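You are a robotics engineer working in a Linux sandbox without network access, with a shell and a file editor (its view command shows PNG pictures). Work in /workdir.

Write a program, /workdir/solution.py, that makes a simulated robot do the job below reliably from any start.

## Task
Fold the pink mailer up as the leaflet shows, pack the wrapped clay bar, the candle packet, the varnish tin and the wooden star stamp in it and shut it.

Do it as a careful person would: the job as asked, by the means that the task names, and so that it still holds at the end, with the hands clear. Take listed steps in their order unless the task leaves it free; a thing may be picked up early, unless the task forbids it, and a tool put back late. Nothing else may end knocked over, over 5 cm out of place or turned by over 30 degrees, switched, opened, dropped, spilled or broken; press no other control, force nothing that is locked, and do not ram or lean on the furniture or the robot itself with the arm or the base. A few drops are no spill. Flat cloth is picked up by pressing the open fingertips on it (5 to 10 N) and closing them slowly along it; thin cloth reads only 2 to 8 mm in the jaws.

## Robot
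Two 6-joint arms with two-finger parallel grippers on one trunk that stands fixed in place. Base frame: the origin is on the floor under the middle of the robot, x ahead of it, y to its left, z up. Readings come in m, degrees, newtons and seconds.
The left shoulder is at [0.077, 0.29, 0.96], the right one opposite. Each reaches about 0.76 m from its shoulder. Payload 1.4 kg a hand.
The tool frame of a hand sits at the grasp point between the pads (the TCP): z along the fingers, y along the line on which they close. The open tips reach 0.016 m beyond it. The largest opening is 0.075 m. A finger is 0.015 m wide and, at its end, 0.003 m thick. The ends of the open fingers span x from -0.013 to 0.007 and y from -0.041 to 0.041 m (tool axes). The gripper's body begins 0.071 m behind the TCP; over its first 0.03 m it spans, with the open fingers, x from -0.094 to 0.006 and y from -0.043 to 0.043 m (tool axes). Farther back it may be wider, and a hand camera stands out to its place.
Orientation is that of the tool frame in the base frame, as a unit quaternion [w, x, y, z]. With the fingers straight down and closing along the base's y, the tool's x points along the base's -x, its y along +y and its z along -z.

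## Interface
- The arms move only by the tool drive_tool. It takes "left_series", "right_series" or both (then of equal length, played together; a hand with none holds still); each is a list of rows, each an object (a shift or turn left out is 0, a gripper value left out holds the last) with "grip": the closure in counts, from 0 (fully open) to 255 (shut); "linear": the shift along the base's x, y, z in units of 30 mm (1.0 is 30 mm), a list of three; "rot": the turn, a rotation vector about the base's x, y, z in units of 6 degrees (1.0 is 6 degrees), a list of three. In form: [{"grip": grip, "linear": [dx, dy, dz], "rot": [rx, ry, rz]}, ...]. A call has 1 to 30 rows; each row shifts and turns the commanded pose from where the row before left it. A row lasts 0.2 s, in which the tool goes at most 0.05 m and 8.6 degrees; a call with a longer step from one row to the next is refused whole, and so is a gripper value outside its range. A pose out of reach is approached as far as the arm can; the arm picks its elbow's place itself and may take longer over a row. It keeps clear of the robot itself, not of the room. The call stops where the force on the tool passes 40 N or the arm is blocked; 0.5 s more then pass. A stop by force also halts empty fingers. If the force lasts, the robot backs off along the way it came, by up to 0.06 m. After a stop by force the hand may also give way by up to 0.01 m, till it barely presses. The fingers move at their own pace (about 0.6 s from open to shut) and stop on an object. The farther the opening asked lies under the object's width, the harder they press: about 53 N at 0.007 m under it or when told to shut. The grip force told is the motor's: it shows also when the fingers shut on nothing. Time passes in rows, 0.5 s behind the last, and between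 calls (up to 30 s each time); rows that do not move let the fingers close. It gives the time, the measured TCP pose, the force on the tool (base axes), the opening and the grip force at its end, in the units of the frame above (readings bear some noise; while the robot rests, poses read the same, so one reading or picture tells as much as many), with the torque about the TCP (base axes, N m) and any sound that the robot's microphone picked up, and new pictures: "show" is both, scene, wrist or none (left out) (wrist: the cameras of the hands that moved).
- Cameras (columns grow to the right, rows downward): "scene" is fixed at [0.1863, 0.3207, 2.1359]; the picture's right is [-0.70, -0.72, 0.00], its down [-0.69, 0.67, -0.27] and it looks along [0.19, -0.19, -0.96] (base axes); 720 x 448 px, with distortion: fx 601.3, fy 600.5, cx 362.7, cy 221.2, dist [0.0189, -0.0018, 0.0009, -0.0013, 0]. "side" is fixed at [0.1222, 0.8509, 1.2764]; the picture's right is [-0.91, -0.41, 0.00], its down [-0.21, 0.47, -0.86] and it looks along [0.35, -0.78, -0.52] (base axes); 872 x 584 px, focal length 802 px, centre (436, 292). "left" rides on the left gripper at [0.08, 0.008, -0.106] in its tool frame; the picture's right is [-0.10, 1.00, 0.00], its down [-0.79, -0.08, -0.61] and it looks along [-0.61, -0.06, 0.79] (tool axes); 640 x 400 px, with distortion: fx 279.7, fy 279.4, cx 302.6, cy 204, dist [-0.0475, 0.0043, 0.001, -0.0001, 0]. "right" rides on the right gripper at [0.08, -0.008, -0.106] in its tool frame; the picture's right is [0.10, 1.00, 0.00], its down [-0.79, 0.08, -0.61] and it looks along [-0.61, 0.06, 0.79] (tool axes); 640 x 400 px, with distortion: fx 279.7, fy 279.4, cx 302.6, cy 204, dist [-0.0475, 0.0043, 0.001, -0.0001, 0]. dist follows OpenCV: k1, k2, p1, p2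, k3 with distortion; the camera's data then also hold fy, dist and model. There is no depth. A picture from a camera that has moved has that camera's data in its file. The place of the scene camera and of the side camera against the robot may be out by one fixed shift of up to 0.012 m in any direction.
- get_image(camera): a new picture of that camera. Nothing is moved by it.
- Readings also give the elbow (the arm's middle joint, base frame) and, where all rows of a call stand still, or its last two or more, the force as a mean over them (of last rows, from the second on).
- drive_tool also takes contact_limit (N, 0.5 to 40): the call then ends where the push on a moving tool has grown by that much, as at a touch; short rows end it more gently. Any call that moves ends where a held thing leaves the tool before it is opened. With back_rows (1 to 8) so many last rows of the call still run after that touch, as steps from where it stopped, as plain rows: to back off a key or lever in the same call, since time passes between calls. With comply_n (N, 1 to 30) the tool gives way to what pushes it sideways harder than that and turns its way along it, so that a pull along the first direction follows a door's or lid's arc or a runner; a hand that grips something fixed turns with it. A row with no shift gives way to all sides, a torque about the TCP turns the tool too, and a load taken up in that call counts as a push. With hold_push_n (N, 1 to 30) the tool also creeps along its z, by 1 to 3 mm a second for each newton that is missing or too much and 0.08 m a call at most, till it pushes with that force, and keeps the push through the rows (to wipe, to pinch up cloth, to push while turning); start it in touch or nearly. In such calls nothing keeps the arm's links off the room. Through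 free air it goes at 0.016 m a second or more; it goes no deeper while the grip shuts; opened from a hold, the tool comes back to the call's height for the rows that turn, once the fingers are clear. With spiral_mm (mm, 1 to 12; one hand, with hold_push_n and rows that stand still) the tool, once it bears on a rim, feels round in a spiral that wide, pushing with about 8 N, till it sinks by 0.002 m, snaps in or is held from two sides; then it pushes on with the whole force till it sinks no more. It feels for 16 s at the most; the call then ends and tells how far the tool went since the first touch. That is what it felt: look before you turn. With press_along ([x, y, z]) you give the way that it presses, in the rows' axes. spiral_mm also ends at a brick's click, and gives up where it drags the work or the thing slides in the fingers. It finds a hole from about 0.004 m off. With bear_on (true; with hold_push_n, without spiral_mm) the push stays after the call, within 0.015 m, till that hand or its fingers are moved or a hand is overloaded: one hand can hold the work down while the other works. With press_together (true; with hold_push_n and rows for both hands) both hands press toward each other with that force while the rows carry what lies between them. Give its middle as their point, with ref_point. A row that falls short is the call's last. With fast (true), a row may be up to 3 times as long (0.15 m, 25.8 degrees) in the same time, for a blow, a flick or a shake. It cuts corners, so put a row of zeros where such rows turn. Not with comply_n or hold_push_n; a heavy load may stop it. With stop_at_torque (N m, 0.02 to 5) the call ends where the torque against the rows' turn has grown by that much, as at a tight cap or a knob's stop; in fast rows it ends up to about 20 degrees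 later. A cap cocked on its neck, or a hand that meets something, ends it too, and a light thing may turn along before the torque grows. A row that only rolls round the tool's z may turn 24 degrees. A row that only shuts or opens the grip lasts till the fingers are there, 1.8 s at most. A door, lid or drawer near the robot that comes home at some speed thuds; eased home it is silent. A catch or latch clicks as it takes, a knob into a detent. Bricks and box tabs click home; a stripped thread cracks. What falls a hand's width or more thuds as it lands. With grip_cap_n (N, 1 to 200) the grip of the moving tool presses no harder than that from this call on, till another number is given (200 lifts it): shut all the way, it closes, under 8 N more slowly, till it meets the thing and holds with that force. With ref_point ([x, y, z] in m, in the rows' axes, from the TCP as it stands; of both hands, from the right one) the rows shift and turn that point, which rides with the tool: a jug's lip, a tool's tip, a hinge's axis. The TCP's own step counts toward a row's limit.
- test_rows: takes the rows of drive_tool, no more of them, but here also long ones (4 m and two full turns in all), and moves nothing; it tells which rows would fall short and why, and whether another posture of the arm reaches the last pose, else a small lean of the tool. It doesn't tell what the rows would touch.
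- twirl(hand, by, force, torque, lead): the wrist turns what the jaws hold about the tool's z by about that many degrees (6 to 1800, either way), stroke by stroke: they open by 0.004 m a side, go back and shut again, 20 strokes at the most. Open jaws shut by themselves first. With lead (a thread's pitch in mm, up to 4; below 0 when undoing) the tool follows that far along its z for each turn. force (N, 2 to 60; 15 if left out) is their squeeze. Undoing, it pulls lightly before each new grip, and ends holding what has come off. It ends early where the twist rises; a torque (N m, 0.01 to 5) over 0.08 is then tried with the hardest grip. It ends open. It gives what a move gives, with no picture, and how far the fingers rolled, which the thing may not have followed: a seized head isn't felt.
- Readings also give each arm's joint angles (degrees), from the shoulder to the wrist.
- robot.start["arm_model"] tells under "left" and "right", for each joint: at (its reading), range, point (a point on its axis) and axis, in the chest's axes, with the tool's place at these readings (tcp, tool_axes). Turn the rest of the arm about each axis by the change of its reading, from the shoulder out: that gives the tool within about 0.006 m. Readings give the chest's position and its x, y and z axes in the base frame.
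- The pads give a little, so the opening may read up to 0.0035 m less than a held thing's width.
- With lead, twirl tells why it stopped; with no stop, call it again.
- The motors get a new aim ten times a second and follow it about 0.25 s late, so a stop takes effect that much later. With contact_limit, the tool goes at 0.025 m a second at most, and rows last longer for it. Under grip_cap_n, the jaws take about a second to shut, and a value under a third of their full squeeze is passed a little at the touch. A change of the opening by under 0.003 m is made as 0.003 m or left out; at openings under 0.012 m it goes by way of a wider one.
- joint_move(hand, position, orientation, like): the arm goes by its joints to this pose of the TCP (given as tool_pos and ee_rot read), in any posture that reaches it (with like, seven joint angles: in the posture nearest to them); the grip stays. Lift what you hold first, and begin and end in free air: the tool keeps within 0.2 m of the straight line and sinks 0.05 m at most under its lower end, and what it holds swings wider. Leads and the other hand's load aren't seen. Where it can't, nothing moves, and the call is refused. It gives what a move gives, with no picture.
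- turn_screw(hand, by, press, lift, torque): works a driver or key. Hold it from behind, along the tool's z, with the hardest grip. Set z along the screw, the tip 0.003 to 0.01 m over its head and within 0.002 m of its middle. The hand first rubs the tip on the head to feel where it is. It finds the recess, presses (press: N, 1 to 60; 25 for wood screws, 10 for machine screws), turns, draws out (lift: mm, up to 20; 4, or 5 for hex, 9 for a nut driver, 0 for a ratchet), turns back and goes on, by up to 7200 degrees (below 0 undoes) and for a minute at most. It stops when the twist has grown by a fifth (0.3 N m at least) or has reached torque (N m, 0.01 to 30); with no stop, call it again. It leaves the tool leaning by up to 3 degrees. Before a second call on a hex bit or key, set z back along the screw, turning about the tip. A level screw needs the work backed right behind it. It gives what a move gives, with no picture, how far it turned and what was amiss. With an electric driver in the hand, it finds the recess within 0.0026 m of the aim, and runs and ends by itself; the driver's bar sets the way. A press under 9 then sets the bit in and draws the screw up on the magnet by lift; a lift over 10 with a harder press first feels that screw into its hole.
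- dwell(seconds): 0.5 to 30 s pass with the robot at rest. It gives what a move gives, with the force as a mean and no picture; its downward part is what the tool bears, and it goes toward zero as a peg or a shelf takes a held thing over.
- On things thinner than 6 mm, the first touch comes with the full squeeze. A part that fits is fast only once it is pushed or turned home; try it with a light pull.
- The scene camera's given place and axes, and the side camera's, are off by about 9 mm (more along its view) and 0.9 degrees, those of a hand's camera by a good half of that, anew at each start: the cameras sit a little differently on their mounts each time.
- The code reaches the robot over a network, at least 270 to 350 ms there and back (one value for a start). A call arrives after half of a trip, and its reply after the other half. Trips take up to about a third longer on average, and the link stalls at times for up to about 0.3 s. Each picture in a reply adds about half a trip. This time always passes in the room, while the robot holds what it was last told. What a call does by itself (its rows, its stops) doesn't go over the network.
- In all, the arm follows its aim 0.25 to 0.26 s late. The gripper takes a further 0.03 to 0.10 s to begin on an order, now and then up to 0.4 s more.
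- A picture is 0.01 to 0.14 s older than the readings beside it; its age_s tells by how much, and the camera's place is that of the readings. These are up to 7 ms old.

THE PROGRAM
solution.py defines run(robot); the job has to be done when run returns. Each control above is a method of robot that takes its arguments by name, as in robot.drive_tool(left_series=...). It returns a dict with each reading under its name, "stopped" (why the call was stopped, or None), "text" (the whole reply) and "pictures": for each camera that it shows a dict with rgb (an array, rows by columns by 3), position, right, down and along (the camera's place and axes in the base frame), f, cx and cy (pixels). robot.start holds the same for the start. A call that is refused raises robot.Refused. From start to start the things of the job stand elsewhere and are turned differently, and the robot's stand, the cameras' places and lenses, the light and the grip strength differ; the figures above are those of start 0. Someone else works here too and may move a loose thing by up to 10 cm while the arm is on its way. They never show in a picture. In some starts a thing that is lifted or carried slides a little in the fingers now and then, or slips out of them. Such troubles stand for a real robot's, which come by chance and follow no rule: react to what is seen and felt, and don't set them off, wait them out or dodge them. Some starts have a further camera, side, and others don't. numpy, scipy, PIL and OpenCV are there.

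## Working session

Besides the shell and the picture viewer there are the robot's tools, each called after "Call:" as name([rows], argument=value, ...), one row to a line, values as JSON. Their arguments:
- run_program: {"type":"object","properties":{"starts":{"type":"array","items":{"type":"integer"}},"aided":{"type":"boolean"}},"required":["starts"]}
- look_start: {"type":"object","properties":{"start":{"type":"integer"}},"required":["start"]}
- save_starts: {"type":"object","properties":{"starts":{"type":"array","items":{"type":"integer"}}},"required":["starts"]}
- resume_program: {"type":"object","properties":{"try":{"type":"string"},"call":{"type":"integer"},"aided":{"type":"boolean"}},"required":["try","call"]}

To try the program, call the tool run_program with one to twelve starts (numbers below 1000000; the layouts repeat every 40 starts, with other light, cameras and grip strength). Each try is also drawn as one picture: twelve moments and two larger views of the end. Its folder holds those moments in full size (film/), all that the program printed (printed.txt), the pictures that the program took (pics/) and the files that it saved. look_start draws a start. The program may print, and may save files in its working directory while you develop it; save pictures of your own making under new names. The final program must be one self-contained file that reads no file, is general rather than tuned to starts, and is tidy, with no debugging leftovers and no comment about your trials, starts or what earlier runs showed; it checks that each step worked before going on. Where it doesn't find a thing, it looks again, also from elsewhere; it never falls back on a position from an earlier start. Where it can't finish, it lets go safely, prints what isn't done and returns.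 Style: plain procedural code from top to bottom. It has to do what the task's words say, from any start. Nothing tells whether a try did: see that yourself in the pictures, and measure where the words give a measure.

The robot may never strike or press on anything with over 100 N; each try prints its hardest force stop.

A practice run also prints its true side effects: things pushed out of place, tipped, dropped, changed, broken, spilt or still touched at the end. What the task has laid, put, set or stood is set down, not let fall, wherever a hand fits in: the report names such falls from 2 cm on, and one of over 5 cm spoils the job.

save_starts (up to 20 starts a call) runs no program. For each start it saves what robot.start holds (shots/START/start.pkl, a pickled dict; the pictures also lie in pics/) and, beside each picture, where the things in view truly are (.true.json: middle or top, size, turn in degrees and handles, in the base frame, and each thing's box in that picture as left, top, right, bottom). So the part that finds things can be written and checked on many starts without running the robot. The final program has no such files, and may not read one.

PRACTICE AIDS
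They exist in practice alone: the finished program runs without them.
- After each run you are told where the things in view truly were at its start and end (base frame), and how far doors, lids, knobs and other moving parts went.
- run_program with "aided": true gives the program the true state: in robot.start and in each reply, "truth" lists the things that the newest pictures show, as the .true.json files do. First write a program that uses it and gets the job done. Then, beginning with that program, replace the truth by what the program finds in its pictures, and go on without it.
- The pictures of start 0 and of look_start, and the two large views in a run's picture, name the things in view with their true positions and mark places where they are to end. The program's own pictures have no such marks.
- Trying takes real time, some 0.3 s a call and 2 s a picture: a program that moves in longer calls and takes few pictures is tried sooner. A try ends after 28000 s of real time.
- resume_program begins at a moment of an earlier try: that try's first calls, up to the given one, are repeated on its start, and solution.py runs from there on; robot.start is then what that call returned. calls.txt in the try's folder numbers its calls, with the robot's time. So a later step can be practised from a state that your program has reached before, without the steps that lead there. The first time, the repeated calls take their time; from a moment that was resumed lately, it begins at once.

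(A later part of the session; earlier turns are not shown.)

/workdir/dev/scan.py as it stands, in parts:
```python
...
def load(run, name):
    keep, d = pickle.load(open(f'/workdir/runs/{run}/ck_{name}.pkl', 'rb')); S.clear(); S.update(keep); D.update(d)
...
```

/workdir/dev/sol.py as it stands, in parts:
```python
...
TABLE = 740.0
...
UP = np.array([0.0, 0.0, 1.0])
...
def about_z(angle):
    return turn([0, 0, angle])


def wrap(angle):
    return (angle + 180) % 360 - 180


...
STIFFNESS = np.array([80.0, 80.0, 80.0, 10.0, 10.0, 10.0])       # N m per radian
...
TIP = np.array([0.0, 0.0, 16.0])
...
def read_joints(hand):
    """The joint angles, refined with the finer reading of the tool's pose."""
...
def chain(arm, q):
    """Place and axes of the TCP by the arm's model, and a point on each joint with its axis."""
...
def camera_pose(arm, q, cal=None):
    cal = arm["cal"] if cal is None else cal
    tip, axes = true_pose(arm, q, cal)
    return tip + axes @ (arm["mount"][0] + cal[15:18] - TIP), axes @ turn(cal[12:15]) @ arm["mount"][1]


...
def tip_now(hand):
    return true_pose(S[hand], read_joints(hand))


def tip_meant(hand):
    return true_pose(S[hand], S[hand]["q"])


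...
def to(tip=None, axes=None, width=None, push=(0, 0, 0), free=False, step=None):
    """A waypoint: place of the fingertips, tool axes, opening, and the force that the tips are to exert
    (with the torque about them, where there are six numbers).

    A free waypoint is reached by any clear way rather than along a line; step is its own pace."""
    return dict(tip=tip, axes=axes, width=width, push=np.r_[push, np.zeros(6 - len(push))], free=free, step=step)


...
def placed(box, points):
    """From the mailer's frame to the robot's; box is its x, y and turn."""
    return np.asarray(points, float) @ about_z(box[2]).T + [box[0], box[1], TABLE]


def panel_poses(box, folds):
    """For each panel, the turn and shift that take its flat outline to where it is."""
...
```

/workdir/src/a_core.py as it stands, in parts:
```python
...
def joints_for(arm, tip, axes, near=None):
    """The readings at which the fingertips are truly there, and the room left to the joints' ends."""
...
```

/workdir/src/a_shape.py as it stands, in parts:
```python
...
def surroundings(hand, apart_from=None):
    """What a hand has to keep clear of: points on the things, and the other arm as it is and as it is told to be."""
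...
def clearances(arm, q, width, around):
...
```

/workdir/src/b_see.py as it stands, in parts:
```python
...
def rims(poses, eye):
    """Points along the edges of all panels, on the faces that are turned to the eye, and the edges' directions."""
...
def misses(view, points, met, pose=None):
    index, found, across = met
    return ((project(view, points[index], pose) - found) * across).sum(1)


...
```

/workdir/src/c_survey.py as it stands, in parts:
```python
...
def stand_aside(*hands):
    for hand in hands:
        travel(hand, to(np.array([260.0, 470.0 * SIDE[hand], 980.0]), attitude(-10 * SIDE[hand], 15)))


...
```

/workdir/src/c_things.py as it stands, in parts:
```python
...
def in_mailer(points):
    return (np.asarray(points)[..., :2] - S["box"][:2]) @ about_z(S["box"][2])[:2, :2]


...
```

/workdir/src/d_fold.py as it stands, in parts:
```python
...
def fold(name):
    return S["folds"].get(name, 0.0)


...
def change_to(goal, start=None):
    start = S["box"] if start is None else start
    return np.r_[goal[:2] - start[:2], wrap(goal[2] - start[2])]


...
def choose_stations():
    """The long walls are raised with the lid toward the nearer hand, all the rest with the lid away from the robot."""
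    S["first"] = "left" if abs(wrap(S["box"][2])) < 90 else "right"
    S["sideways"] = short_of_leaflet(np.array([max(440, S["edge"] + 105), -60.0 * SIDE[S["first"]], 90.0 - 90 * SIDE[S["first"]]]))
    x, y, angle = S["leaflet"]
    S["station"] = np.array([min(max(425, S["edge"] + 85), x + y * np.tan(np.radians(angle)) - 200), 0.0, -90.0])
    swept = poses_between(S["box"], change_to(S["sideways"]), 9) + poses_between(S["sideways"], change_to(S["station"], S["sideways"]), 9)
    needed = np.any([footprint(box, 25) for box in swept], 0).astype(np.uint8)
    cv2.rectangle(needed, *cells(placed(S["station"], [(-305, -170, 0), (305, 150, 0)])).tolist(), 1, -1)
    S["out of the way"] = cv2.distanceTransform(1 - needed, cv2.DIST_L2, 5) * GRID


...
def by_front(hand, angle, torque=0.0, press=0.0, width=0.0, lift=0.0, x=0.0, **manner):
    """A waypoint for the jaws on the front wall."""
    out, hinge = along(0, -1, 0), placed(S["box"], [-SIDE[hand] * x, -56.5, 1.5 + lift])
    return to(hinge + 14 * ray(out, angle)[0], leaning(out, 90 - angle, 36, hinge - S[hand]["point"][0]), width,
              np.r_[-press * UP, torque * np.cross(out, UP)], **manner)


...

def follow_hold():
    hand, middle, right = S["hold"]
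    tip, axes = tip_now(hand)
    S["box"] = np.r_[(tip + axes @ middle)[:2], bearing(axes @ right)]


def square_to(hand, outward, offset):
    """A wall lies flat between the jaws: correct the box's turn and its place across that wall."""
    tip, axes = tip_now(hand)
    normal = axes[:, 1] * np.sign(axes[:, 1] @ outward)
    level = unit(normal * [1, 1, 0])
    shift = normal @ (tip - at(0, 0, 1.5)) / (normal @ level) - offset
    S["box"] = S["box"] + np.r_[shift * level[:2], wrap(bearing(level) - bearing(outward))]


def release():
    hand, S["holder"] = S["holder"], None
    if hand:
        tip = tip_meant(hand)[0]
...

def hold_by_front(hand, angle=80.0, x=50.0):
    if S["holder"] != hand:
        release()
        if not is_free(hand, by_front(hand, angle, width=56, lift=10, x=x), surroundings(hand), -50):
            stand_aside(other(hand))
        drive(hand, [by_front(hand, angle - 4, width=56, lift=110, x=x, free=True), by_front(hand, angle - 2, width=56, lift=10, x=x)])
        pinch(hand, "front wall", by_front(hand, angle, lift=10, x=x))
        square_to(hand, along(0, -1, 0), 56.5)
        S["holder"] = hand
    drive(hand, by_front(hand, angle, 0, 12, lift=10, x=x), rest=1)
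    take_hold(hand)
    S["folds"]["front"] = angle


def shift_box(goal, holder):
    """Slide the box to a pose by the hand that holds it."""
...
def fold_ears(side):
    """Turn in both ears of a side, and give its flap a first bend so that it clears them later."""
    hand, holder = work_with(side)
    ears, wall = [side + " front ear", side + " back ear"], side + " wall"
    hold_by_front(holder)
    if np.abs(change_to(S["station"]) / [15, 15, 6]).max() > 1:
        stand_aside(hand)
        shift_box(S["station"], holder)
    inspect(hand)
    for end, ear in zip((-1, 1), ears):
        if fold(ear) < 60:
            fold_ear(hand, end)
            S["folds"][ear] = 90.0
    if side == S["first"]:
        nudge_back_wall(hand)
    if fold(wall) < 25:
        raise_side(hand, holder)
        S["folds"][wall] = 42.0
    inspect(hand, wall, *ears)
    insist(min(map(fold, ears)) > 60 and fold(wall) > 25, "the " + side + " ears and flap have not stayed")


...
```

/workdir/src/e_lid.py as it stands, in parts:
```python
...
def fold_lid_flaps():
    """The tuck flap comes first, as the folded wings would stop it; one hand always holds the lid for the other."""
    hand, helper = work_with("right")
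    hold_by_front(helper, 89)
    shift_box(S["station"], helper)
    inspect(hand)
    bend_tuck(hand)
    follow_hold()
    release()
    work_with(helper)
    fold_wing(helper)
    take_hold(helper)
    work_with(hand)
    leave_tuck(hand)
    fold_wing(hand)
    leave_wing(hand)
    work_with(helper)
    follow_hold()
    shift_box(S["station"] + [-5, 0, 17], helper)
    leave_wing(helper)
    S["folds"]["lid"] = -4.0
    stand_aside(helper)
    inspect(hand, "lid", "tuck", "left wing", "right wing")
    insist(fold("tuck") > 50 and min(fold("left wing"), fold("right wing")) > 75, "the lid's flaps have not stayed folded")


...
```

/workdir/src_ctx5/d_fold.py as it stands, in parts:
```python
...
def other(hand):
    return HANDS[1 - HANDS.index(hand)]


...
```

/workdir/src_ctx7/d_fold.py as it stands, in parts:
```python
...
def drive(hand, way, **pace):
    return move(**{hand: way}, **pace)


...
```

```bash
cd /workdir && for f in dev/hooks.py dev/dry.py dev/build.py dev/shots.py dev/scan.py dev/o.sh dev/e3.py tmp/s3.py; do echo "=== $f"; cat $f; done
```

```text
=== dev/hooks.py


# ======================= DEV
import sys, os, pickle, time
np.set_printoptions(precision=1, suppress=True, linewidth=220)
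SHORT={'left wall top':'LT','left inner wall':'LI','left outer wall':'LO','left front ear':'LFE','left back ear':'LBE','front wall':'F','back wall':'B','left lid wing':'LW','right front ear':'RFE','lid':'LID','tuck flap':'TK','right lid wing':'RW','right back ear':'RBE','right outer wall':'RO','right wall top':'RT','right inner wall':'RI'}
D = dict(n=0, T={}, seen=[], quiet=True)
_call = call
def call(name, **arguments):
    reply = _call(name, **arguments)
    D['n'] += 1
    if reply.get('pictures') and reply.get('truth'):
        D['seen'] = [t['name'] for t in reply['truth']]
        for t in reply['truth']: D['T'][t['name']] = t
    ex = [l for l in reply['text'].split('\n') if l and not l.startswith(('left_','right_','clock','chest','left joints','right joints'))]
    ex = [l for l in ex if not l.startswith('stops so far')]
    if name != 'get_image' and ex: print('   !', D['n'], name, ' '.join(ex)[:260])
    return reply
def dev_start(robot):
    sys.stdout = open('out.txt', 'w', buffering=1)
    for t in robot.start.get('truth') or []: D['T'][t['name']] = t
def checkpoint(name):
    keep = {k: ({a: b for a, b in v.items() if a not in ('views',)} if k in HANDS else v) for k, v in S.items() if k not in ('robot', 'reply', 'views')}
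    pickle.dump((keep, D), open(f'ck_{name}.pkl', 'wb'))
    print(f'== checkpoint {name} call {D["n"]} clock {S["reply"]["clock"]:.0f}')
def restore(robot, run, name):
    sys.stdout = open('out.txt', 'w', buffering=1)
    keep, d = pickle.load(open(f'/workdir/runs/{run}/ck_{name}.pkl', 'rb'))
    S.clear(); S.update(keep); D.update(d); S.update(robot=robot, reply=robot.start)
    for h in HANDS: S[h]['push'] = np.r_[S[h]['push'], np.zeros(6)][:6]
    for k, v in dict(folds={}, items={}, fixtures=np.zeros((1, 3))).items(): S.setdefault(k, v)
    if 'clock' not in robot.start: call('dwell', seconds=0.5)
def tbox():
    m = D['T']['pink mailer']; return np.array([m['centre'][0]*1000, m['centre'][1]*1000, m['yaw']])
def angles():
    if 'pink mailer' not in D['T']: return ''
    m = D['T']['pink mailer']
    return f"M{tbox()} z{m['centre'][2]*1000-740:.0f} t{m['tilt']} " + ' '.join(f"{SHORT[n[12:]]}={D['T'][n]['now']:.0f}" for n in D['seen'] if n[12:] in SHORT and abs(D['T'][n]['now']) > 0.5)
def local(p, box=None):
    box = S['box'] if box is None else box
    return (np.asarray(p) - [box[0], box[1], TABLE]) @ about_z(box[2])
def felt(h):
    arm = S[h]; q = read_joints(h); place, axes, points, lines = chain(arm, q)
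    J = np.cross(lines, place + axes @ TIP - points) / 1000
    tau = np.radians(arm['aim'] - q - arm['bias']) * STIFFNESS
    w = 1 / (np.radians(arm['dead']) * STIFFNESS)
    return np.linalg.lstsq(J * w[:, None], tau * w, rcond=None)[0]
def rep(tag, *hands, pic=None, save=None):
    if pic:
        for c in pic.split():
            p = call('get_image', camera=c)['pictures'][c]
            if save: cv2.imwrite(f'{save}_{c}.png', p['rgb'][:, :, ::-1])
    o = f"[{D['n']}] {tag}"
    for h in hands:
        t, a = tip_now(h); m, b = tip_meant(h); Q = about_z(S['box'][2])
        o += f" |{h[0]} {local(t)} e{(t-m)@Q} F{(felt(h)@Q).round().astype(int)} R{(np.array(S['reply'][h+'_ft_force'])@Q).round().astype(int)} w{S['reply'][h+'_width']*1000:.0f}"
    print(o, '|', angles() if pic else '')
def B(x, y, z): return placed(S['box'], [x, y, z])
def V(x, y, z): return about_z(S['box'][2]) @ np.array([x, y, z], float)
def A(heading, pitch=0, roll=0): return attitude(S['box'][2] + heading, pitch, roll)
def fin(p, axes, side, width, push=(0,0,0), free=False, x=6.0):
    """waypoint that puts a corner of one finger (side=+-1: tool y) at p (mailer frame)"""
    return to(B(*p) - axes @ [x, side * (width / 2 + 1.5), 0], axes, width, V(*push), free)
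def fin_now(h, side, x=6.0):
    t, a = tip_now(h); return local(t + a @ [x, side * (S['reply'][h + '_width'] * 500 + 1.5), 0])
def arc(c, r, a):
    return c + r * np.cos(np.radians(a)), 1.5 + r * np.sin(np.radians(a))
def tsync(cam='scene'):
    """dev only: follow the true mailer pose"""
    if 'gauge' not in D: D['gauge'] = (S['box'].copy(), tbox()); return
    call('get_image', camera=cam)
    b0, t0 = D['gauge']; t = tbox(); da = b0[2] - t0[2]
    S['box'] = np.r_[b0[:2] + about_z(da)[:2, :2] @ (t[:2] - t0[:2]), t[2] + da]
_send = send
def send(aims, show=None, **options):
    ok = _send(aims, show, **options)
    if not ok and not D.get('tolerant'): raise RuntimeError('move fell short')
    return ok
def snap(cam, name):
    if cam in S['reply']['pictures']: cv2.imwrite(name + '.png', S['reply']['pictures'][cam]['rgb'][:, :, ::-1])

def tfolds():
    """dev only: true folds"""
    m={'front wall':'front','back wall':'back','lid':'lid','tuck flap':'tuck'}
    for s in HANDS: m.update({f'{s} front ear':f'{s} front ear',f'{s} back ear':f'{s} back ear',f'{s} outer wall':f'{s} wall',f'{s} wall top':f'{s} top',f'{s} inner wall':f'{s} inner',f'{s} lid wing':f'{s} wing'})
    return {v: D['T']['pink mailer '+k]['now'] for k,v in m.items() if 'pink mailer '+k in D['T']}
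=== dev/dry.py
"""dry run of solution.py (with hooks + experiment): perfect robot, reports joint room and ball gaps"""
import sys, pickle, os, numpy as np, traceback
os.makedirs('/workdir/tmp/dry', exist_ok=True); os.chdir('/workdir/tmp/dry')
G = {'__name__': 'x'}; exec(compile(open('/workdir/solution.py').read(), 'solution.py', 'exec'), G)
S, D = G['S'], G['D']; HANDS = G['HANDS']; worst = {}
def note(k, v, tag):
    if v < worst.get(k, (1e9,))[0]: worst[k] = (round(float(v), 1), tag)
def restore(robot, run, name):
    keep, d = pickle.load(open(f'/workdir/runs/{run}/ck_{name}.pkl', 'rb')); S.clear(); S.update(keep); D.update(d)
    for h in HANDS: S[h]['push'] = np.r_[S[h]['push'], np.zeros(6)][:6]
    for k, v in dict(folds={}, items={}, fixtures=np.zeros((1, 3))).items(): S.setdefault(k, v)
    S['reply'] = {'clock': 0, 'pictures': {}, 'left_grasp_force': 0, 'right_grasp_force': 0, 'left_width': 0.003, 'right_width': 0.003, 'text': '', 'stopped': None}
def where():
    return '>'.join(f'{f.name}:{f.lineno}' for f in traceback.extract_stack() if f.filename == 'solution.py' and f.name not in ('move', 'drive', 'send'))[-70:]
def send(aims, show=None, **options):
    tag = where(); qs = {h: S[h].get('dry', S[h]['aim']) for h in HANDS}; ws = {h: S[h]['width'] for h in HANDS}
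    for poses in zip(*aims.values()):
        for h, (p, a, w) in zip(aims, poses):
            qs[h] = G['solve'](S[h], p, a, qs[h])[0]; ws[h] = w; S[h]['dry'] = qs[h]; S[h]['sent'] = (p, a)
            room = np.minimum(qs[h] - S[h]['limits'][:, 0], S[h]['limits'][:, 1] - qs[h]); note(f'room {h} J{room.argmin()+1}', room.min(), tag) if room.min() < 8 else 0
        b = {h: G['balls'](S[h], qs[h], ws[h]) for h in HANDS}
        g = (lambda a, b: np.linalg.norm(a[:, None, :3] - b[None, :, :3], axis=2) - a[:, None, 3] - b[None, :, 3])(*b.values()); i = np.unravel_index(g.argmin(), g.shape)
        if g.min() < 25: note(f'arms {tag[-30:]}', g.min(), str(tuple(map(int, i)))+str([G['local'](b[h][k,:3]).round() for h,k in zip(HANDS,i)]))
        for h in aims:
            low = b[h][6:][b[h][6:, 2] - b[h][6:, 3] < 925]
            if len(low) and (low[:, 0] - low[:, 3]).min() < 185: note(f'body {h}', (low[:, 0] - low[:, 3]).min() - 170, tag)
    D['rows'] = D.get('rows', 0) + len(next(iter(aims.values())))
    for h in aims:
        t = G['balls'](S[h], S[h]['q'], S[h]['width'])[:-22]
        if (t[:, 2] - t[:, 3]).min() < 750: note(f'table {h}', (t[:, 2] - t[:, 3]).min() - 740, tag)
    return True
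_plan = G['plan_leg']
def plan_leg(arm, start, goal, count):
    try: return _plan(arm, start, goal, count)
    except G['Setback']:
        tip = goal['tip'] if goal['tip'] is not None else G['true_pose'](arm, start[0])[0]
        ax = goal['axes'] if goal['axes'] is not None else G['true_pose'](arm, start[0])[1]
        print('unreachable', G['local'](tip), G['joints_for'](arm, tip, ax), 'from', start[0]); raise
G['plan_leg'] = plan_leg
import time
_route = G['find_route']
def find_route(hand, goal, width):
    t = time.time(); r = _route(hand, goal, width)
    if r[1] > 3 or time.time() - t > 1.5: print('  route', where(), len(r[0]), round(r[1]), round(time.time() - t, 1), 's')
    return r
G['find_route'] = find_route
nothing = lambda *a, **k: None
G.update(restore=restore, send=send, rep=nothing, tsync=nothing, checkpoint=nothing, learn_friction=nothing, anchor=nothing, angles=lambda: '', call=lambda *a, **k: S['reply'],
         read_joints=lambda h: S[h]['q'].copy(), felt=lambda h: np.zeros(3), DRY=True, print=nothing)
try: G['run'](None)
except Exception as e: print('FAIL', repr(e), [f'{f.name}:{f.lineno}' for f in traceback.extract_tb(e.__traceback__)][1:])
print('rows', D.get('rows'))
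for k, v in worst.items(): print(' ', k, v)
=== dev/build.py
import sys,glob
src=''.join(open(f).read() for f in sorted(glob.glob('/workdir/src/*.py')))
open('/workdir/dev/sol.py','w').write(src)
if len(sys.argv)>1:
    src+=open('/workdir/dev/hooks.py').read()+open(sys.argv[1]).read()
open('/workdir/solution.py','w').write(src)
=== dev/shots.py
import sys,json,glob; sys.path.insert(0,'/workdir')
from dev.scan import *
def truth(s):
    T={}
    for f in glob.glob(f'/workdir/shots/{s}/pics/*.true.json'):
        d=json.load(open(f)); d=d if isinstance(d,list) else d.get('things',d)
        for t in d: T[t['name']]=t
    return T
def pose(t): return np.array([t['centre'][0]*1000,t['centre'][1]*1000,t['yaw']])
def shot(s):
    st=pickle.load(open(f'/workdir/shots/{s}/start.pkl','rb')); T=truth(s)
    class R: start=st
    set_up_arms(R)
    v=view_of('scene',st['pictures']['scene']); box=pose(T['pink mailer'])
    r=fit_camera(v,box,(24,16,10,6,3,3),np.array([1,1,1,12,12,12.]))
    if r: v['pose']=r[0]
    return v,T,r is not None
=== dev/scan.py
"""exec with: from dev.scan import *  -> library in globals, S restored from a checkpoint"""
import pickle, numpy as np
exec(compile(open('/workdir/solution.py').read(), 'solution.py', 'exec'), globals())
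def load(run, name):
    keep, d = pickle.load(open(f'/workdir/runs/{run}/ck_{name}.pkl', 'rb')); S.clear(); S.update(keep); D.update(d)
def room(hand, w):
    q, r = joints_for(S[hand], w['tip'], w['axes']); return int(r)
=== dev/o.sh
#!/bin/sh
cat /workdir/runs/$1*/out.txt | sed -E 's/ R\[[^]]*\]//g; s/ +/ /g; s/ (RT|RI|RO|RFE|RBE|LFE|LBE|LT|LI|LO|F|B)=[0-9]+//g'
=== dev/e3.py
def run(robot):
    restore(robot,'071_start13','prop'); tsync(); S['folds']=tfolds(); print(S['folds'])
    work_with('right'); shut_lid('right')
    call('dwell',seconds=5); rep('end',pic='side')
=== tmp/s3.py
import sys; sys.path.insert(0,'/workdir')
from dev.shots import *
import time
N={'clay bar':'wrapped clay bar','candle packet':'candle packet','varnish tin':'varnish tin','star stamp':'wooden star stamp'}
ims=[]
for s in range(40):
    v,T,ok=shot(s); box=pose(T['pink mailer']); o=f'{s} {"" if ok else "NOFIT"}'; t0=time.time()
    for n,tn in N.items():
        p=find_item(v,n,box,620)
        if p is not None: S['items'][n]=p
        if tn not in T: o+=f' {n[:3]}:?{p is not None}'; continue
        t=pose(T[tn]); hid=v['hidden'][tuple(np.clip(project(v,placed(t,[0,0,18])).astype(int)[::-1],0,np.array(v['hidden'].shape)-1))]
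        sym={'varnish tin':1,'star stamp':90}.get(n,180)
        o+=f' {n[:3]}:'+(('hid' if hid else 'MISS') if p is None else f'{np.linalg.norm(p[:2]-t[:2]):.0f}/{(p[2]-t[2]+sym/2)%sym-sym/2:.0f}')
    find_table([v],box); lf=find_leaflet(v,box)
    print(o,S['edge'],S.get('leaflet'),f'{time.time()-t0:.1f}s')
    m,xs,ys=from_above(v,v['rgb'],5.0,0); m=np.ascontiguousarray(m.astype(np.uint8)[:,:,::-1])
    m[S['bare']>50,1]=200
    cv2.line(m,cells([S['edge'],-800]).tolist(),cells([S['edge'],800]).tolist(),(0,255,255))
    if lf: cv2.line(m,*cells(placed(S['leaflet'],[[0,-205,0],[0,205,0]])).tolist(),(255,0,0))
    m=np.ascontiguousarray(m[::-1,::-1]); cv2.putText(m,str(s),(5,15),0,0.6,(0,255,255),2); ims.append(m[:190])
for k in range(2): cv2.imwrite(f'tmp/top{k}.png',np.vstack([np.hstack(ims[20*k+5*i:20*k+5*i+5]) for i in range(4)]))
```

```bash
cd /workdir && df -h . | tail -1 && du -sh runs && ls runs | tail -5 && ls runs/073_start13 runs/073_start13/pics | head -50 && tail -5 runs/073_start13/calls.txt && ls runs/009_start13/pics | head -20 && head -25 runs/009_start13/calls.txt | cut -c1-150; nproc; free -m
```

```text
/dev/vda        252G  3.2G   78G   4% /
1.6G	runs
069_start13
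070_start13
071_start13
072_start13
073_start13
runs/073_start13:
calls.txt
ck_entered.pkl
film
film.png
k419_side.png
k421_side.png
k423_side.png
k425_side.png
k427_side.png
k429_side.png
k431_side.png
k433_side.png
k435_side.png
k437_side.png
k439_side.png
k441_side.png
k443_side.png
k445_scene.png
k445_side.png
out.txt
pics
printed.txt
solution.py

runs/073_start13/pics:
479_side.json
479_side.png
480_scene.json
480_scene.png
483_side.json
483_side.png
485_side.json
485_side.png
487_side.json
487_side.png
489_side.json
489_side.png
491_side.json
491_side.png
493_side.json
493_side.png
495_side.json
495_side.png
497_side.json
497_side.png
499_side.json
499_side.png
501_side.json
501_side.png
445 814.9 s drive_tool
446 815.3 s get_image
447 815.9 s get_image
448 822.0 s dwell
449 822.3 s get_image
000_left.json
000_left.png
000_right.json
000_right.png
000_scene.json
000_scene.png
000_side.json
000_side.png
005_scene.json
005_scene.png
006_left.json
006_left.png
008_left.json
008_left.png
009_left.json
009_left.png
011_left.json
011_left.png
012_left.json
012_left.png
1 0.9 s joint_move
2 2.0 s joint_move
3 5.4 s drive_tool
4 5.8 s get_image
5 10.9 s drive_tool
6 14.6 s drive_tool
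7 17.7 s drive_tool
8 20.8 s drive_tool
9 23.8 s drive_tool
10 26.8 s drive_tool
11 32.9 s drive_tool
12 36.6 s drive_tool
13 40.1 s drive_tool
14 43.6 s drive_tool
15 47.1 s drive_tool
16 50.7 s drive_tool
17 54.0 s drive_tool
18 57.5 s drive_tool
19 63.6 s drive_tool
2
               total        used        free      shared  buff/cache   available
Mem:            3984         268        3782          13         116        3716
Swap:              0           0           0
```

```bash
cd /workdir && cp dev/hooks.py dev/hooks_old.py && cp dev/dry.py dev/dry_old.py && cat > dev/hooks.py <<'EOF'


# ======================= DEV
import sys, os, pickle, time, glob, traceback
np.set_printoptions(precision=1, suppress=True, linewidth=220)
SHORT={'left wall top':'LT','left inner wall':'LI','left outer wall':'LO','left front ear':'LFE','left back ear':'LBE','front wall':'F','back wall':'B','left lid wing':'LW','right front ear':'RFE','lid':'LID','tuck flap':'TK','right lid wing':'RW','right back ear':'RBE','right outer wall':'RO','right wall top':'RT','right inner wall':'RI'}
FOLD={'front wall':'front','back wall':'back','lid':'lid','tuck flap':'tuck'}
for s_ in HANDS: FOLD.update({f'{s_} front ear':f'{s_} front ear',f'{s_} back ear':f'{s_} back ear',f'{s_} outer wall':f'{s_} wall',f'{s_} wall top':f'{s_} top',f'{s_} inner wall':f'{s_} inner',f'{s_} lid wing':f'{s_} wing'})
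ABBR={v: SHORT[k] for k, v in FOLD.items()}
TRUE_NAME={'clay bar':'wrapped clay bar','candle packet':'candle packet','varnish tin':'varnish tin','star stamp':'wooden star stamp'}
D = dict(n=0, T={}, seen=[], step=0, k=0)
OPT = dict(lean=False, stop=99, pics=True, tries=None)
_call = call
def call(name, **arguments):
    try: reply = _call(name, **arguments)
    except Setback: print('   ! refused', name); raise
    D['n'] += 1
    if reply.get('pictures') and reply.get('truth'):
        D['seen'] = [t['name'] for t in reply['truth']]
        for t in reply['truth']: D['T'][t['name']] = t
    ex = [l for l in reply['text'].split('\n') if l and not l.startswith(('left_','right_','clock','chest','left joints','right joints', 'stops so far'))]
    if name != 'get_image' and ex: print('   !', D['n'], name, ' '.join(ex)[:260])
    return reply
def slim(view):
    return {k: view[k] for k in ('name', 'lens', 'focus', 'centre', 'pose', 'q') if k in view}
def packed_view(view):
    return dict(slim(view), png=cv2.imencode('.png', view['rgb'].astype(np.uint8)[:, :, ::-1], [cv2.IMWRITE_PNG_COMPRESSION, 1])[1], hid=cv2.imencode('.png', view['hidden'])[1])
def state():
    keep = {k: v for k, v in S.items() if k not in ('robot', 'reply')}
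    keep['sightings'] = [(slim(v), m, b) for v, m, b in S['sightings']]
    keep['fingertips'] = {h: (slim(v), p) for h, (v, p) in S['fingertips'].items()}
    return keep
def checkpoint(name):
    call('dwell', seconds=0.5)
    pickle.dump((state(), D), open(f'ck_{name}_{S["reply"]["clock"]:.1f}.pkl', 'wb'))
    print(f'== {name} call {D["n"]} clock {S["reply"]["clock"]:.0f} cpu {time.process_time():.0f}')
def restore(robot):
    start = os.getcwd().split('_')[-1]
    f = sorted(glob.glob(f'/workdir/runs/*_{start}/ck_*_{robot.start["clock"]:.1f}.pkl'))[-1]
    keep, d = pickle.load(open(f, 'rb'))
    S.clear(); S.update(keep); D.update(d); S.update(robot=robot, reply=robot.start)
    print('restored', f)
def gauged(t):
    p = np.array([t['centre'][0]*1000, t['centre'][1]*1000, t['yaw']])
    if 'gauge' not in D: return p
    b0, t0 = D['gauge']; da = wrap(b0[2] - t0[2])
    return np.r_[b0[:2] + about_z(da)[:2, :2] @ (p[:2] - t0[:2]), wrap(p[2] + da)]
def tbox():
    return gauged(D['T']['pink mailer'])
def tfolds():
    return {v: D['T']['pink mailer '+k]['now'] for k, v in FOLD.items() if 'pink mailer '+k in D['T']}
def angles():
    if 'pink mailer' not in D['T']: return ''
    m = D['T']['pink mailer']; e = change_to(S['box'], tbox()); e[:2] = e[:2] @ about_z(S['box'][2])[:2, :2]
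    return f"dM{e} t{m['tilt']:.0f} " + ' '.join(f"{SHORT[n[12:]]}={D['T'][n]['now']:.0f}" for n in D['seen'] if n[12:] in SHORT and abs(D['T'][n]['now']) > 2.5)
def local(p, box=None):
    box = S['box'] if box is None else box
    return (np.asarray(p) - [box[0], box[1], TABLE]) @ about_z(box[2])
def felt(h):
    arm = S[h]; q = read_joints(h); place, axes, points, lines = chain(arm, q)
    J = np.cross(lines, place + axes @ TIP - points) / 1000
    tau = np.radians(arm['aim'] - q - arm['bias']) * STIFFNESS
    w = 1 / (np.radians(arm['dead']) * STIFFNESS)
    return np.linalg.lstsq(J * w[:, None], tau * w, rcond=None)[0]
def rep(tag, *hands, pic=None):
    pic = pic if OPT['pics'] and D['T'] else None
    if pic:
        for c in pic.split(): call('get_image', camera=c)
    o = f"[{D['n']}] {tag}"
    for h in hands:
        t, a = tip_now(h); m, b = tip_meant(h); Q = about_z(S['box'][2])
        o += f" |{h[0]} {local(t).round().astype(int)} e{((t-m)@Q).round().astype(int)} F{(felt(h)@Q).round().astype(int)} w{S['reply'][h+'_width']*1000:.1f}"
    print(o, '|', angles() if pic else '')
def dump(kind, **what):
    D['k'] += 1
    pickle.dump(what, open(f'v_{D["k"]:03d}_{kind}.pkl', 'wb'))
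    return D['k']
_find_item = find_item
def find_item(view, name, near, within, floor=0.0):
    D_last['item'] = (view, name, np.array(near), within, floor)
    return _find_item(view, name, near, within, floor)
D_last = {}
def note(kind, *a):
    aided = 'pink mailer' in D['T']
    if kind == 'survey':
        if aided:
            D.pop('gauge', None); t = tbox(); D['gauge'] = (S['box'].copy(), t)
        rim = rims(panel_poses((0, 0, 0), {}), [0, 0, 1e5])[0] - TABLE * UP
        res = [f"{v['name'][0]}{len(m[0])}:{np.sqrt(np.mean(misses(v, placed(b, rim), m, camera_pose(S[v['name']], v['q'])) ** 2)):.1f}" for v, m, b in S['sightings']]
        print('survey', S['box'], 'true', t if aided else '', ' '.join(res), 'cams', list(S['cameras']), 'tips', list(S['fingertips']))
    if kind == 'inspect':
        views, doubtful, seen = a
        truth = (tbox(), tfolds()) if aided else None
        k = dump('inspect', views=[packed_view(v) for v in views], box=S['box'], folds=S['folds'], doubtful=doubtful, seen=seen, truth=truth, items=S['items'], step=D['step'])
        o, bad = f"[{D['n']}] inspect v{k} ", seen is None
        if seen is None: o += 'NONE '
        elif aided:
            e = change_to(seen[0], truth[0]); off = {ABBR[n]: round(v - truth[1].get(n, v)) for n, v in seen[1].items()}
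            o += f"err{e} " + ' '.join(f'{n}{v:+d}' for n, v in off.items() if abs(v) > 5)
            bad = np.abs(e / [4, 4, 2.5]).max() > 1 or max(map(abs, off.values()), default=0) > 20
        else: o += f'{seen[0]} ' + ' '.join(f'{ABBR[n]}={v:.0f}' for n, v in seen[1].items())
        if aided: o += f' || {truth[0]} ' + ' '.join(f'{ABBR[n]}={v:.0f}' for n, v in truth[1].items() if abs(v) > 2.5)
        if aided and bad and OPT['lean']:
            seen = truth[0], {n: truth[1].get(n, fold(n)) for n in [*S['folds'], *doubtful]}; o += ' SUBST'
        print(o)
        return seen
    if kind == 'item':
        name, hand, item = a
        truth = gauged(D['T'][TRUE_NAME[name]]) if TRUE_NAME[name] in D['T'] else None
        k = dump('item', view=packed_view(D_last['item'][0]), args=D_last['item'][1:], item=item, truth=truth)
        o = f"[{D['n']}] item v{k} {name} {hand} {item}"
        if item is not None and truth is not None:
            sym = {'varnish tin': 1e-6, 'star stamp': 90}.get(name, 180)
            o += f' err{np.r_[item[:2] - truth[:2], (item[2] - truth[2] + sym / 2) % sym - sym / 2]}'
        elif truth is not None:
            o += f' true{truth}'
            if OPT['lean']: item = truth; o += ' SUBST'
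        print(o)
        return item
    if kind == 'packed':
        name = a[0]; t = D['T'].get(TRUE_NAME[name])
        print(f"[{D['n']}] packed {name} {in_mailer(S['items'][name])} {wrap(S['items'][name][2] - S['box'][2]):.0f}", f"true {local(np.r_[gauged(t)[:2], t['centre'][2] * 1000], tbox())} {wrap(gauged(t)[2] - tbox()[2]):.0f}" if t else '')
    if kind == 'setback':
        print('   at', '>'.join(f'{f.name}:{f.lineno}' for f in traceback.extract_tb(a[0].__traceback__)[1:] if f.name not in ('insist', 'drive', 'send', 'move')))
        rep('setback', *HANDS, pic='scene') if S['box'] is not None else None
        D['setbacks'] = D.get('setbacks', 0) + 1
        if OPT['tries'] is not None and D['setbacks'] > OPT['tries']: raise SystemExit
_persist = persist
def persist(step, *arguments):
    D_last['i'] = i = D_last.get('i', -1) + 1
    if i < D['step']: return
    if i >= OPT['stop']: checkpoint(f'{i:02d}'); raise SystemExit
    if i > D['step'] or not i:
        D['step'] = i
        if i: checkpoint(f'{i:02d}')
    print('##', i, step.__name__, *arguments)
    _persist(step, *arguments)
    if step.__name__ == 'get_ready': print('edge', S['edge'], 'leaflet', S['leaflet'], 'B', S['sideways'], 'A', S['station'], {n[:3]: v.round() for n, v in S['items'].items()})
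_run, _set_up = run, set_up_arms
def run(robot):
    global set_up_arms
    sys.stdout = open('out.txt', 'w', buffering=1)
    for t in robot.start.get('truth') or []: D['T'][t['name']] = t
    if robot.start['clock'] > 0.3: set_up_arms = restore
    try: _run(robot)
    except SystemExit: print('stopped early'); return
    except Exception: print(traceback.format_exc()); return
    rep('END', pic='scene'); print('clock', S['reply']['clock'], 'cpu', time.process_time())
EOF
cat > dev/dry.py <<'EOF'
"""dry run of the whole job on the layouts: perfect robot, true vision; reports setbacks, joint room and gaps"""
import sys, pickle, os, numpy as np, traceback, time, glob, json
os.environ.update(OMP_NUM_THREADS='1', OPENBLAS_NUM_THREADS='1')
G = {'__name__': 'x'}; exec(compile(open('/workdir/dev/sol.py').read(), 'sol.py', 'exec'), G)
np.set_printoptions(precision=1, suppress=True, linewidth=220)
S, HANDS, Setback = G['S'], G['HANDS'], G['Setback']; worst = {}; D = {}
TN={'clay bar':'wrapped clay bar','candle packet':'candle packet','varnish tin':'varnish tin','star stamp':'wooden star stamp'}
def truth(s):
    T={}
    for f in glob.glob(f'/workdir/shots/{s}/pics/*.true.json'):
        d=json.load(open(f)); d=d if isinstance(d,list) else d.get('things',d)
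        for t in d: T[t['name']]=t
    return T
def pose(t): return np.array([t['centre'][0]*1000,t['centre'][1]*1000,t['yaw']])
def mark(k, v, tag=''):
    if v < worst.get(k, (1e9,))[0]: worst[k] = (round(float(v), 1), tag)
def where(n=3):
    return '>'.join([f'{f.name}:{f.lineno}' for f in traceback.extract_stack() if f.filename == 'sol.py' and f.name not in ('move', 'drive', 'send', 'run', 'persist')][-n:])
def local(p): return (np.asarray(p) - [*S['box'][:2], 740]) @ G['about_z'](S['box'][2])
def send(aims, show=None, **options):
    tag = where(2); qs = {h: S[h].get('dry', S[h]['aim']) for h in HANDS}; ws = {h: S[h]['width'] for h in HANDS}
    fix = G['cKDTree'](S['fixtures'])
    items = [n for n in S['items'] if not any(f in where(9) for f in ('park', 'put_in'))]
    its = G['cKDTree'](np.vstack([G['placed'](S['items'][n], G['SPECKLES'][n]) for n in items] + [np.zeros((1, 3))]))
    for k, poses in enumerate(zip(*aims.values())):
        for h, (p, a, w) in zip(aims, poses):
            qs[h] = G['solve'](S[h], p, a, qs[h])[0]; ws[h] = w; S[h]['dry'] = qs[h]; S[h]['sent'] = (p, a)
            room = np.minimum(qs[h] - S[h]['limits'][:, 0], S[h]['limits'][:, 1] - qs[h])
            if room.min() < 3: mark(f'room {tag}', room.min(), f'{h} J{room.argmin()+1}')
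        if k % 2: continue
        b = {h: G['balls'](S[h], qs[h], ws[h]) for h in HANDS}
        g = G['cdist'](b['left'][:, :3], b['right'][:, :3]) - b['left'][:, 3:] - b['right'][:, 3]; i = np.unravel_index(g.argmin(), g.shape)
        if g.min() < 8: mark(f'arms {tag}', g.min(), str(tuple(map(int, i))))
        for h in aims:
            low = b[h][6:][b[h][6:, 2] - b[h][6:, 3] < 925]
            if len(low) and (low[:, 0] - low[:, 3]).min() < 172: mark(f'body {tag}', (low[:, 0] - low[:, 3]).min() - 170, h)
            d = (fix.query(b[h][4:, :3], distance_upper_bound=100)[0] - b[h][4:, 3]).min()
            if d < 12: mark(f'leaflet {tag}', d, h)
            d = (its.query(b[h][4:, :3], distance_upper_bound=100)[0] - b[h][4:, 3]).min()
            if d < 6: mark(f'items {tag}', d, h)
    D['rows'] += len(next(iter(aims.values()))) + 5
    for h in aims:
        t = G['balls'](S[h], S[h]['q'], S[h]['width'])[:-22]
        if (t[:, 2] - t[:, 3]).min() < 742: mark(f'table {tag}', (t[:, 2] - t[:, 3]).min() - 740, h)
_route = G['find_route']
def find_route(hand, goal, width):
    t = time.time(); r = _route(hand, goal, width)
    if r[1] > 8: mark(f'route {where(4)[:-22]}', -r[1], f'{hand} {time.time() - t:.0f}s')
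    return r
_insist = G['insist']
def insist(holds, fault):
    if any(w in fault for w in ('clear way', 'cannot')): _insist(holds, fault)
def survey():
    for hand in HANDS:
        n = 0
        for stance in G['SURVEY']:
            way = G['viewpoint'](hand, G['placed'](S['box'], [0, 40, 0]), *stance)
            if way is not None: n += 1; G['drive'](hand, way)
        if n < 6: mark(f'survey {hand} {where(1)}', n)
        G['stand_aside'](hand)
    S['cameras'] = {'scene': D['view']['pose']}
    return [D['view']]
def inspect(hand, *doubtful):
    if not any(True for _ in G['overviews'](hand, G['placed'](S['box'], [0, 30, 40]))): raise Setback('no overview')
def glance(hand, way): G['drive'](hand, way); return True
def look_for(name, views=None):
    if name not in S['items']:
        S['items'][name] = pose(D['T'][TN[name]]) if TN[name] in D['T'] else S['box'] + [0, 400 * (1 if name[0] == 'c' else -1), 0]
def find_blank(): S['box'] = pose(D['T']['pink mailer']); G['find_leaflet'](D['view'], S['box'])
def persist(step, *a):
    t = time.time(); r = D['rows']
    try: step(*a)
    except Setback as e:
        D['fail'] = f'{step.__name__}{a}: {e} ' + '>'.join(f'{f.name}:{f.lineno}' for f in traceback.extract_tb(e.__traceback__)[2:] if f.name not in ('move', 'drive', 'insist', '_insist', 'leg_length', '<genexpr>', '<listcomp>')); raise
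    if VERBOSE: print('  ', step.__name__, a, D['rows'] - r, f'{time.time() - t:.1f}s', S['box'])
    if step.__name__ == STOP: raise SystemExit
def counted(name):
    f = G[name]
    def g(*a): D[name] = D.get(name, 0) + 1; return f(*a)
    G[name] = g
counted('park'); counted('slide_blank')
nothing = lambda *a, **k: None
G.update(send=send, rep=nothing, note=lambda k, *a: a[-1], learn_friction=nothing, anchor=nothing, call=lambda *a, **k: S['reply'], find_route=find_route, insist=insist, survey=survey, inspect=inspect,
         glance=glance, look_for=look_for, find_blank=find_blank, persist=persist, look=nothing, fixed_views=lambda: [D['view']], find_item=lambda view, name, near, *a: S['items'][name], print=nothing)
_set_up, _read = G['set_up_arms'], G['read_joints']
def set_up_arms(robot):
    G['read_joints'] = _read; _set_up(robot)
    v = G['view_of']('scene', robot.start['pictures']['scene'])
    r = G['fit_camera'](v, pose(D['T']['pink mailer']), (24,16,10,6,3,3), np.array([1,1,1,12,12,12.]))
    if r: v['pose'] = r[0]
    D['view'] = v; G['read_joints'] = lambda h: S[h]['q'].copy()
G.update(set_up_arms=set_up_arms, opening=lambda h: 30.0)
args = sys.argv[1:]; VERBOSE = '-v' in args; STOP = next((a[2:] for a in args if a.startswith('-s')), None)
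for s in [int(a) for a in args if a[0] != '-']:
    class R: start = pickle.load(open(f'/workdir/shots/{s}/start.pkl', 'rb'))
    D.clear(); D.update(T=truth(s), rows=0); worst.clear(); t0 = time.time()
    try: G['run'](R)
    except SystemExit: pass
    print(s, 'box', pose(D['T']['pink mailer']).round(), 'edge', S['edge'], 'B', S.get('sideways'), 'A', S['station'][0].round() if 'station' in S else '', 'rows', D['rows'], 'parks', D.get('park', 0), 'slides', D.get('slide_blank', 0), f'{time.time()-t0:.0f}s')
    if 'fail' in D: print('   FAIL', D['fail'])
    for k, v in worst.items(): print('    ', k, *v)
    sys.stdout.flush()
EOF
python3 dev/build.py && export OMP_NUM_THREADS=1 OPENBLAS_NUM_THREADS=1 && python3 dev/dry.py -v 13
```

```text
   get_ready () 258 1.0s [ 466. -103.  -84.]
   clear_away ('clay bar',) 119 0.3s [ 466. -103.  -84.]
   clear_away ('candle packet',) 114 0.3s [ 466. -103.  -84.]
   clear_away ('varnish tin',) 107 0.3s [ 466. -103.  -84.]
   clear_away ('star stamp',) 0 0.0s [ 466. -103.  -84.]
   lay_blank () 527 3.3s [455.1 -60.6  -1.1]
   raise_long_walls () 392 1.0s [455.1 -60.6  -1.1]
13 box [ 466. -103.  -84.] edge 350.0 B [455. -60.   0.] A 435.0 rows 1533 parks 3 slides 3 6s
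   FAIL fold_ears('right',): there is no clear way for the left arm hold_by_front:1559>travel:552
```

```bash
cd /workdir && cat > tmp/d1.py <<'EOF'
import sys
sys.argv=['x','13']
exec(open('/workdir/dev/dry.py').read())
globals().update({k:v for k,v in G.items() if k not in globals()})
print(S['box'],S['folds'])
for hand in HANDS:
  for x in (50,0,-50):
    for lift in (110,10):
        w=by_front(hand,76,width=56,lift=lift,x=x); q,r=joints_for(S[hand],w['tip'],w['axes'])
        print(hand,x,lift,w['tip'],q,r,clearances(S[hand],q,56,surroundings(hand)))
print(tip_meant('right')[0],tip_meant('left')[0])
EOF
python3 tmp/d1.py
```

```text
13 box [ 466. -103.  -84.] edge 350.0 B [455. -60.   0.] A 435.0 rows 1533 parks 3 slides 3 6s
   FAIL fold_ears('right',): there is no clear way for the left arm hold_by_front:1559>travel:552
```

```bash
cd /workdir && sed -i "s/if k not in globals()}/if k not in globals() and k!='print'}/" tmp/d1.py && python3 tmp/d1.py
```

```text
13 box [ 466. -103.  -84.] edge 350.0 B [455. -60.   0.] A 435.0 rows 1533 parks 3 slides 3 7s
   FAIL fold_ears('right',): there is no clear way for the left arm hold_by_front:1559>travel:552
[455.1 -60.6  -1.1] {'back': 78.0, 'lid': -33.0, 'front': 79.0, 'tuck': 0.0}
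left 50 110 [ 404.  -119.5  865.1] [ 59.5  66.7  25.7  75.5 127.2  50.3] -90.0 [ 57.6 161.4 114.4  72.9]
left 50 10 [ 404.  -119.5  765.1] [ 59.5  71.2  39.1  57.8 127.2  50.4] 25.117166825898416 [ 24.2 191.6  16.7  77. ]
left 0 110 [ 454.  -120.4  865.1] [ 55.1  67.5  25.7  71.4 126.3  44.9] -90.0 [ 49.8 193.8 108.8 110.1]
left 0 10 [ 454.  -120.4  765.1] [ 55.1  78.   25.7  61.  126.3  45. ] -90.0 [ 14.  216.7  15.6  80.8]
left -50 110 [ 504.  -121.4  865.1] [ 51.2  68.3  25.7  67.6 125.2  40.2] -90.0 [ 47.1 228.3 102.7 135.4]
left -50 10 [ 504.  -121.4  765.1] [ 51.2  78.4  25.7  57.6 125.3  40.2] -90.0 [ -2.9 249.3  13.7  82.3]
right 50 110 [ 504.  -121.4  865.1] [ 20.4  22.6 106.2  11.3  91.9  25.4] 56.82110966566313 [ 61.5 472.7 116.7 121.3]
right 50 10 [ 504.  -121.4  765.1] [ 20.4  35.5 113.3  -8.7  91.9  25.4] 49.659389493933844 [  2.1 477.2  16.7 133.4]
right 0 110 [ 454.  -120.4  865.1] [ 23.4  13.7 118.5   8.   93.8  27.7] 44.489634470317526 [ 61.8 446.5 116.7  82.7]
right 0 10 [ 454.  -120.4  765.1] [ 23.4  28.7 126.1 -14.4  93.8  27.7] 36.93486895171921 [ 13.1 464.2  16.7 107.8]
right -50 110 [ 404.  -119.5  865.1] [ 27.3   4.9 129.2   6.5  96.2  30.8] 33.75465318618063 [ 61.5 424.  116.7  76.9]
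right -50 10 [ 404.  -119.5  765.1] [ 27.3  22.4 137.5 -19.1  96.2  30.8] 25.464285144867432 [ 24.3 442.5  16.7  76.2]
[ 259.9 -470.   980. ] [259.9 470.  980. ]
```

```bash
cd /workdir && python3 - <<'EOF'
import re
p='src/d_fold.py'; s=open(p).read()
s=s.replace('''        follow_hold()
        drive(holder, to(push=push), rest=1)

''','''        follow_hold()
        drive(holder, to(push=push), rest=1)


def hold_at_station(holder, angle):
    """Take the box by its front wall and bring it to its station; a quarter turn takes one hand after the other."""
    change = change_to(S["station"])
    if abs(change[2]) > 55:
        nearer = "left" if change[2] > 0 else "right"
        hold_by_front(nearer, angle)
        shift_box(S["box"] + change * 0.55, nearer)
        release()
    if abs(change[2]) > 20:
        stand_aside(other(holder))
    hold_by_front(holder, angle)
    shift_box(S["station"], holder)

''')
s=s.replace('''    hold_by_front(holder)
    if np.abs(change_to(S["station"]) / [15, 15, 6]).max() > 1:
        stand_aside(hand)
        shift_box(S["station"], holder)
    inspect(hand)
''','''    hold_at_station(holder, 80)
    inspect(hand)
''')
s=s.replace("def hold_by_front(hand, angle=80.0, x=50.0):","def hold_by_front(hand, angle, x=50.0):")
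open(p,'w').write(s)
p='src/e_lid.py'; s=open(p).read()
s=s.replace('''    hold_by_front(helper, 89)
    shift_box(S["station"], helper)
''','''    hold_at_station(helper, 89)
''')
open(p,'w').write(s)
EOF
export OMP_NUM_THREADS=1 OPENBLAS_NUM_THREADS=1; python3 dev/build.py && python3 dev/dry.py -v 13
```

```text
   get_ready () 258 1.1s [ 466. -103.  -84.]
   clear_away ('clay bar',) 119 0.4s [ 466. -103.  -84.]
   clear_away ('candle packet',) 114 0.3s [ 466. -103.  -84.]
   clear_away ('varnish tin',) 107 0.3s [ 466. -103.  -84.]
   clear_away ('star stamp',) 0 0.0s [ 466. -103.  -84.]
   lay_blank () 527 2.2s [455.1 -60.6  -1.1]
   raise_long_walls () 392 1.0s [455.1 -60.6  -1.1]
   fold_ears ('right',) 465 1.3s [434.7   0.2 -90. ]
   fold_ears ('left',) 368 1.5s [436.2   0.1 -90. ]
   lock_side ('right',) 418 1.2s [436.2   0.1 -90. ]
   lock_side ('left',) 345 0.7s [436.2  -0.  -90. ]
   pack ('clay bar',) 158 0.4s [436.2  -0.  -90. ]
   pack ('candle packet',) 175 0.5s [436.2  -0.  -90. ]
   pack ('varnish tin',) 171 0.6s [436.2  -0.  -90. ]
   pack ('star stamp',) 172 0.6s [436.2  -0.  -90. ]
   fold_lid_flaps () 482 1.4s [429.9   0.  -73. ]
   shut_lid () 268 0.9s [429.9   0.  -73. ]
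13 box [ 466. -103.  -84.] edge 350.0 B [455. -60.   0.] A 435.0 rows 4563 parks 3 slides 3 14s
     items fold_ears:1659>raise_side:1637 -3.4 left
     arms lock_side:1744 4.1 (17, 17)
     items fold_lid_flaps:1826>release:1550 3.6 left
     items shut_lid:1895>prop:1848 -2.6 left
     items shut_lid:1897>guide_tuck_in:1879 1.7 right
     items shut_lid:1899>let_go:1322 -1.0 left
```

```bash
cd /workdir && sed -i 's/\[(-305, -170, 0), (305, 150, 0)\]/[(-330, -170, 0), (330, 150, 0)]/' src/d_fold.py && sed -i "s/items = \[n for n in S\['items'\] if not any/items = [n for n in S['items'] if n not in D.get('in', []) and not any/; s/    if step.__name__ == STOP: raise SystemExit/    if step.__name__ == 'pack': D.setdefault('in', []).append(a[0])\n    if step.__name__ == STOP: raise SystemExit/" dev/dry.py && export OMP_NUM_THREADS=1 OPENBLAS_NUM_THREADS=1 && python3 dev/build.py && (python3 dev/dry.py $(seq 0 19) > tmp/dA.txt 2>&1 & python3 dev/dry.py $(seq 20 39) > tmp/dB.txt 2>&1; wait) ; cat tmp/dA.txt tmp/dB.txt | grep -v "arms lock_side" | cut -c1-200
```

```text
Still running in the background as job /tmp/bash_jobs.1000/144fe8992b9f (pid 8920).
```

```bash
cd /workdir && sleep 30; cat tmp/dA.txt tmp/dB.txt | grep -v "arms lock_side" | cut -c1-200
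```

```text
0 box [428.  15. -51.] edge 300.0 B [440. -60.   0.] A 425.0 rows 4519 parks 3 slides 2 15s
     items fold_ears:1659>raise_side:1637 -1.7 left
1 box [ 382.  -31. -111.] edge 200.0 B [433.  60. 180.] A 425.0 rows 386 parks 2 slides 0 81s
   FAIL clear_away('candle packet',): there is no way to move the candle packet g:80>park:1242>pick_up:1169>plan_parking:1238
2 box [474.  39. -58.] edge 300.0 B [440. -60.   0.] A 425.0 rows 258 parks 1 slides 0 7s
   FAIL clear_away('candle packet',): there is no way to move the candle packet g:80>park:1242>pick_up:1169>plan_parking:1238
3 box [ 378.  -62. -104.] edge 195.0 B [416.3  60.  180. ] A 425.0 rows 4678 parks 4 slides 3 19s
     items fold_ears:1659>raise_side:1637 -0.6 left
4 box [410. -37.  63.] edge 205.0 B [426.6 -60.    0. ] A 425.0 rows 4581 parks 4 slides 2 15s
     items fold_ears:1659>raise_side:1637 -2.9 left
5 box [ 372. -114. -120.] edge 250.0 B [440.  60. 180.] A 425.0 rows 4422 parks 2 slides 2 15s
6 box [ 388. -106.   23.] edge 205.0 B [440. -60.   0.] A 425.0 rows 588 parks 4 slides 0 58s
   FAIL clear_away('star stamp',): there is no way to move the star stamp g:80>park:1242>pick_up:1169>plan_parking:1238
7 box [463. -25. -67.] edge 300.0 B [440. -60.   0.] A 425.0 rows 4631 parks 4 slides 2 22s
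     items fold_ears:1659>raise_side:1637 3.1 right
8 box [372. -91. -84.] edge 200.0 B [423.6 -60.    0. ] A 425.0 rows 329 parks 1 slides 0 12s
   FAIL clear_away('clay bar',): a pose that the job needs is out of reach g:80>park:1243>carry:1206>plan_leg:229
20 box [416. -89. -99.] edge 250.0 B [440.  60. 180.] A 425.0 rows 4684 parks 4 slides 3 18s
     items fold_ears:1659>raise_side:1637 4.0 left
21 box [429.  80. 106.] edge 170.0 B [384.5  60.  180. ] A 418.0 rows 4468 parks 2 slides 3 17s
     items fold_ears:1659>raise_side:1637 2.2 left
22 box [428.  29. -97.] edge 305.0 B [440.  60. 180.] A 425.0 rows 375 parks 2 slides 0 79s
   FAIL clear_away('candle packet',): there is no way to move the candle packet g:80>park:1242>pick_up:1169>plan_parking:1238
23 box [498. -72.   0.] edge 250.0 B [440. -60.   0.] A 425.0 rows 413 parks 2 slides 0 111s
   FAIL clear_away('candle packet',): there is no way to move the candle packet g:80>park:1242>pick_up:1169>plan_parking:1238
24 box [294. -54. -72.] edge 155.0 B [358.8 -60.    0. ] A 396.0 rows 1386 parks 3 slides 3 105s
   FAIL raise_long_walls(): a pose that the job needs is out of reach raise_front:1483>plan_leg:229
     body <genexpr>:1469>scoop:1427 -1.6 left
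     body <genexpr>:1469>scoop:1433 -5.2 left
     body raise_long_walls:1494>take_lid:1471 -2.3 left
25 box [369. -62. -17.] edge 165.0 B [385. -60.   0.] A 423.0 rows 263 parks 1 slides 0 13s
   FAIL clear_away('clay bar',): there is no way to move the clay bar g:80>park:1242>pick_up:1169>plan_parking:1238
26 box [ 386.  -62. -104.] edge 250.0 B [440.  60. 180.] A 425.0 rows 624 parks 4 slides 0 92s
   FAIL clear_away('star stamp',): there is no way to move the star stamp g:80>park:1242>pick_up:1169>plan_parking:1238
27 box [ 395. -176.  -56.] edge 245.0 B [440. -60.   0.] A 425.0 rows 4417 parks 2 slides 2 15s
28 box [454. -72.  24.] edge 305.0 B [440. -60.   0.] A 425.0 rows 4451 parks 3 slides 1 16s
29 box [ 264. -199. -101.] edge 175.0 B [393.1  60.  180. ] A 425.0 rows 4636 parks 3 slides 3 26s
```

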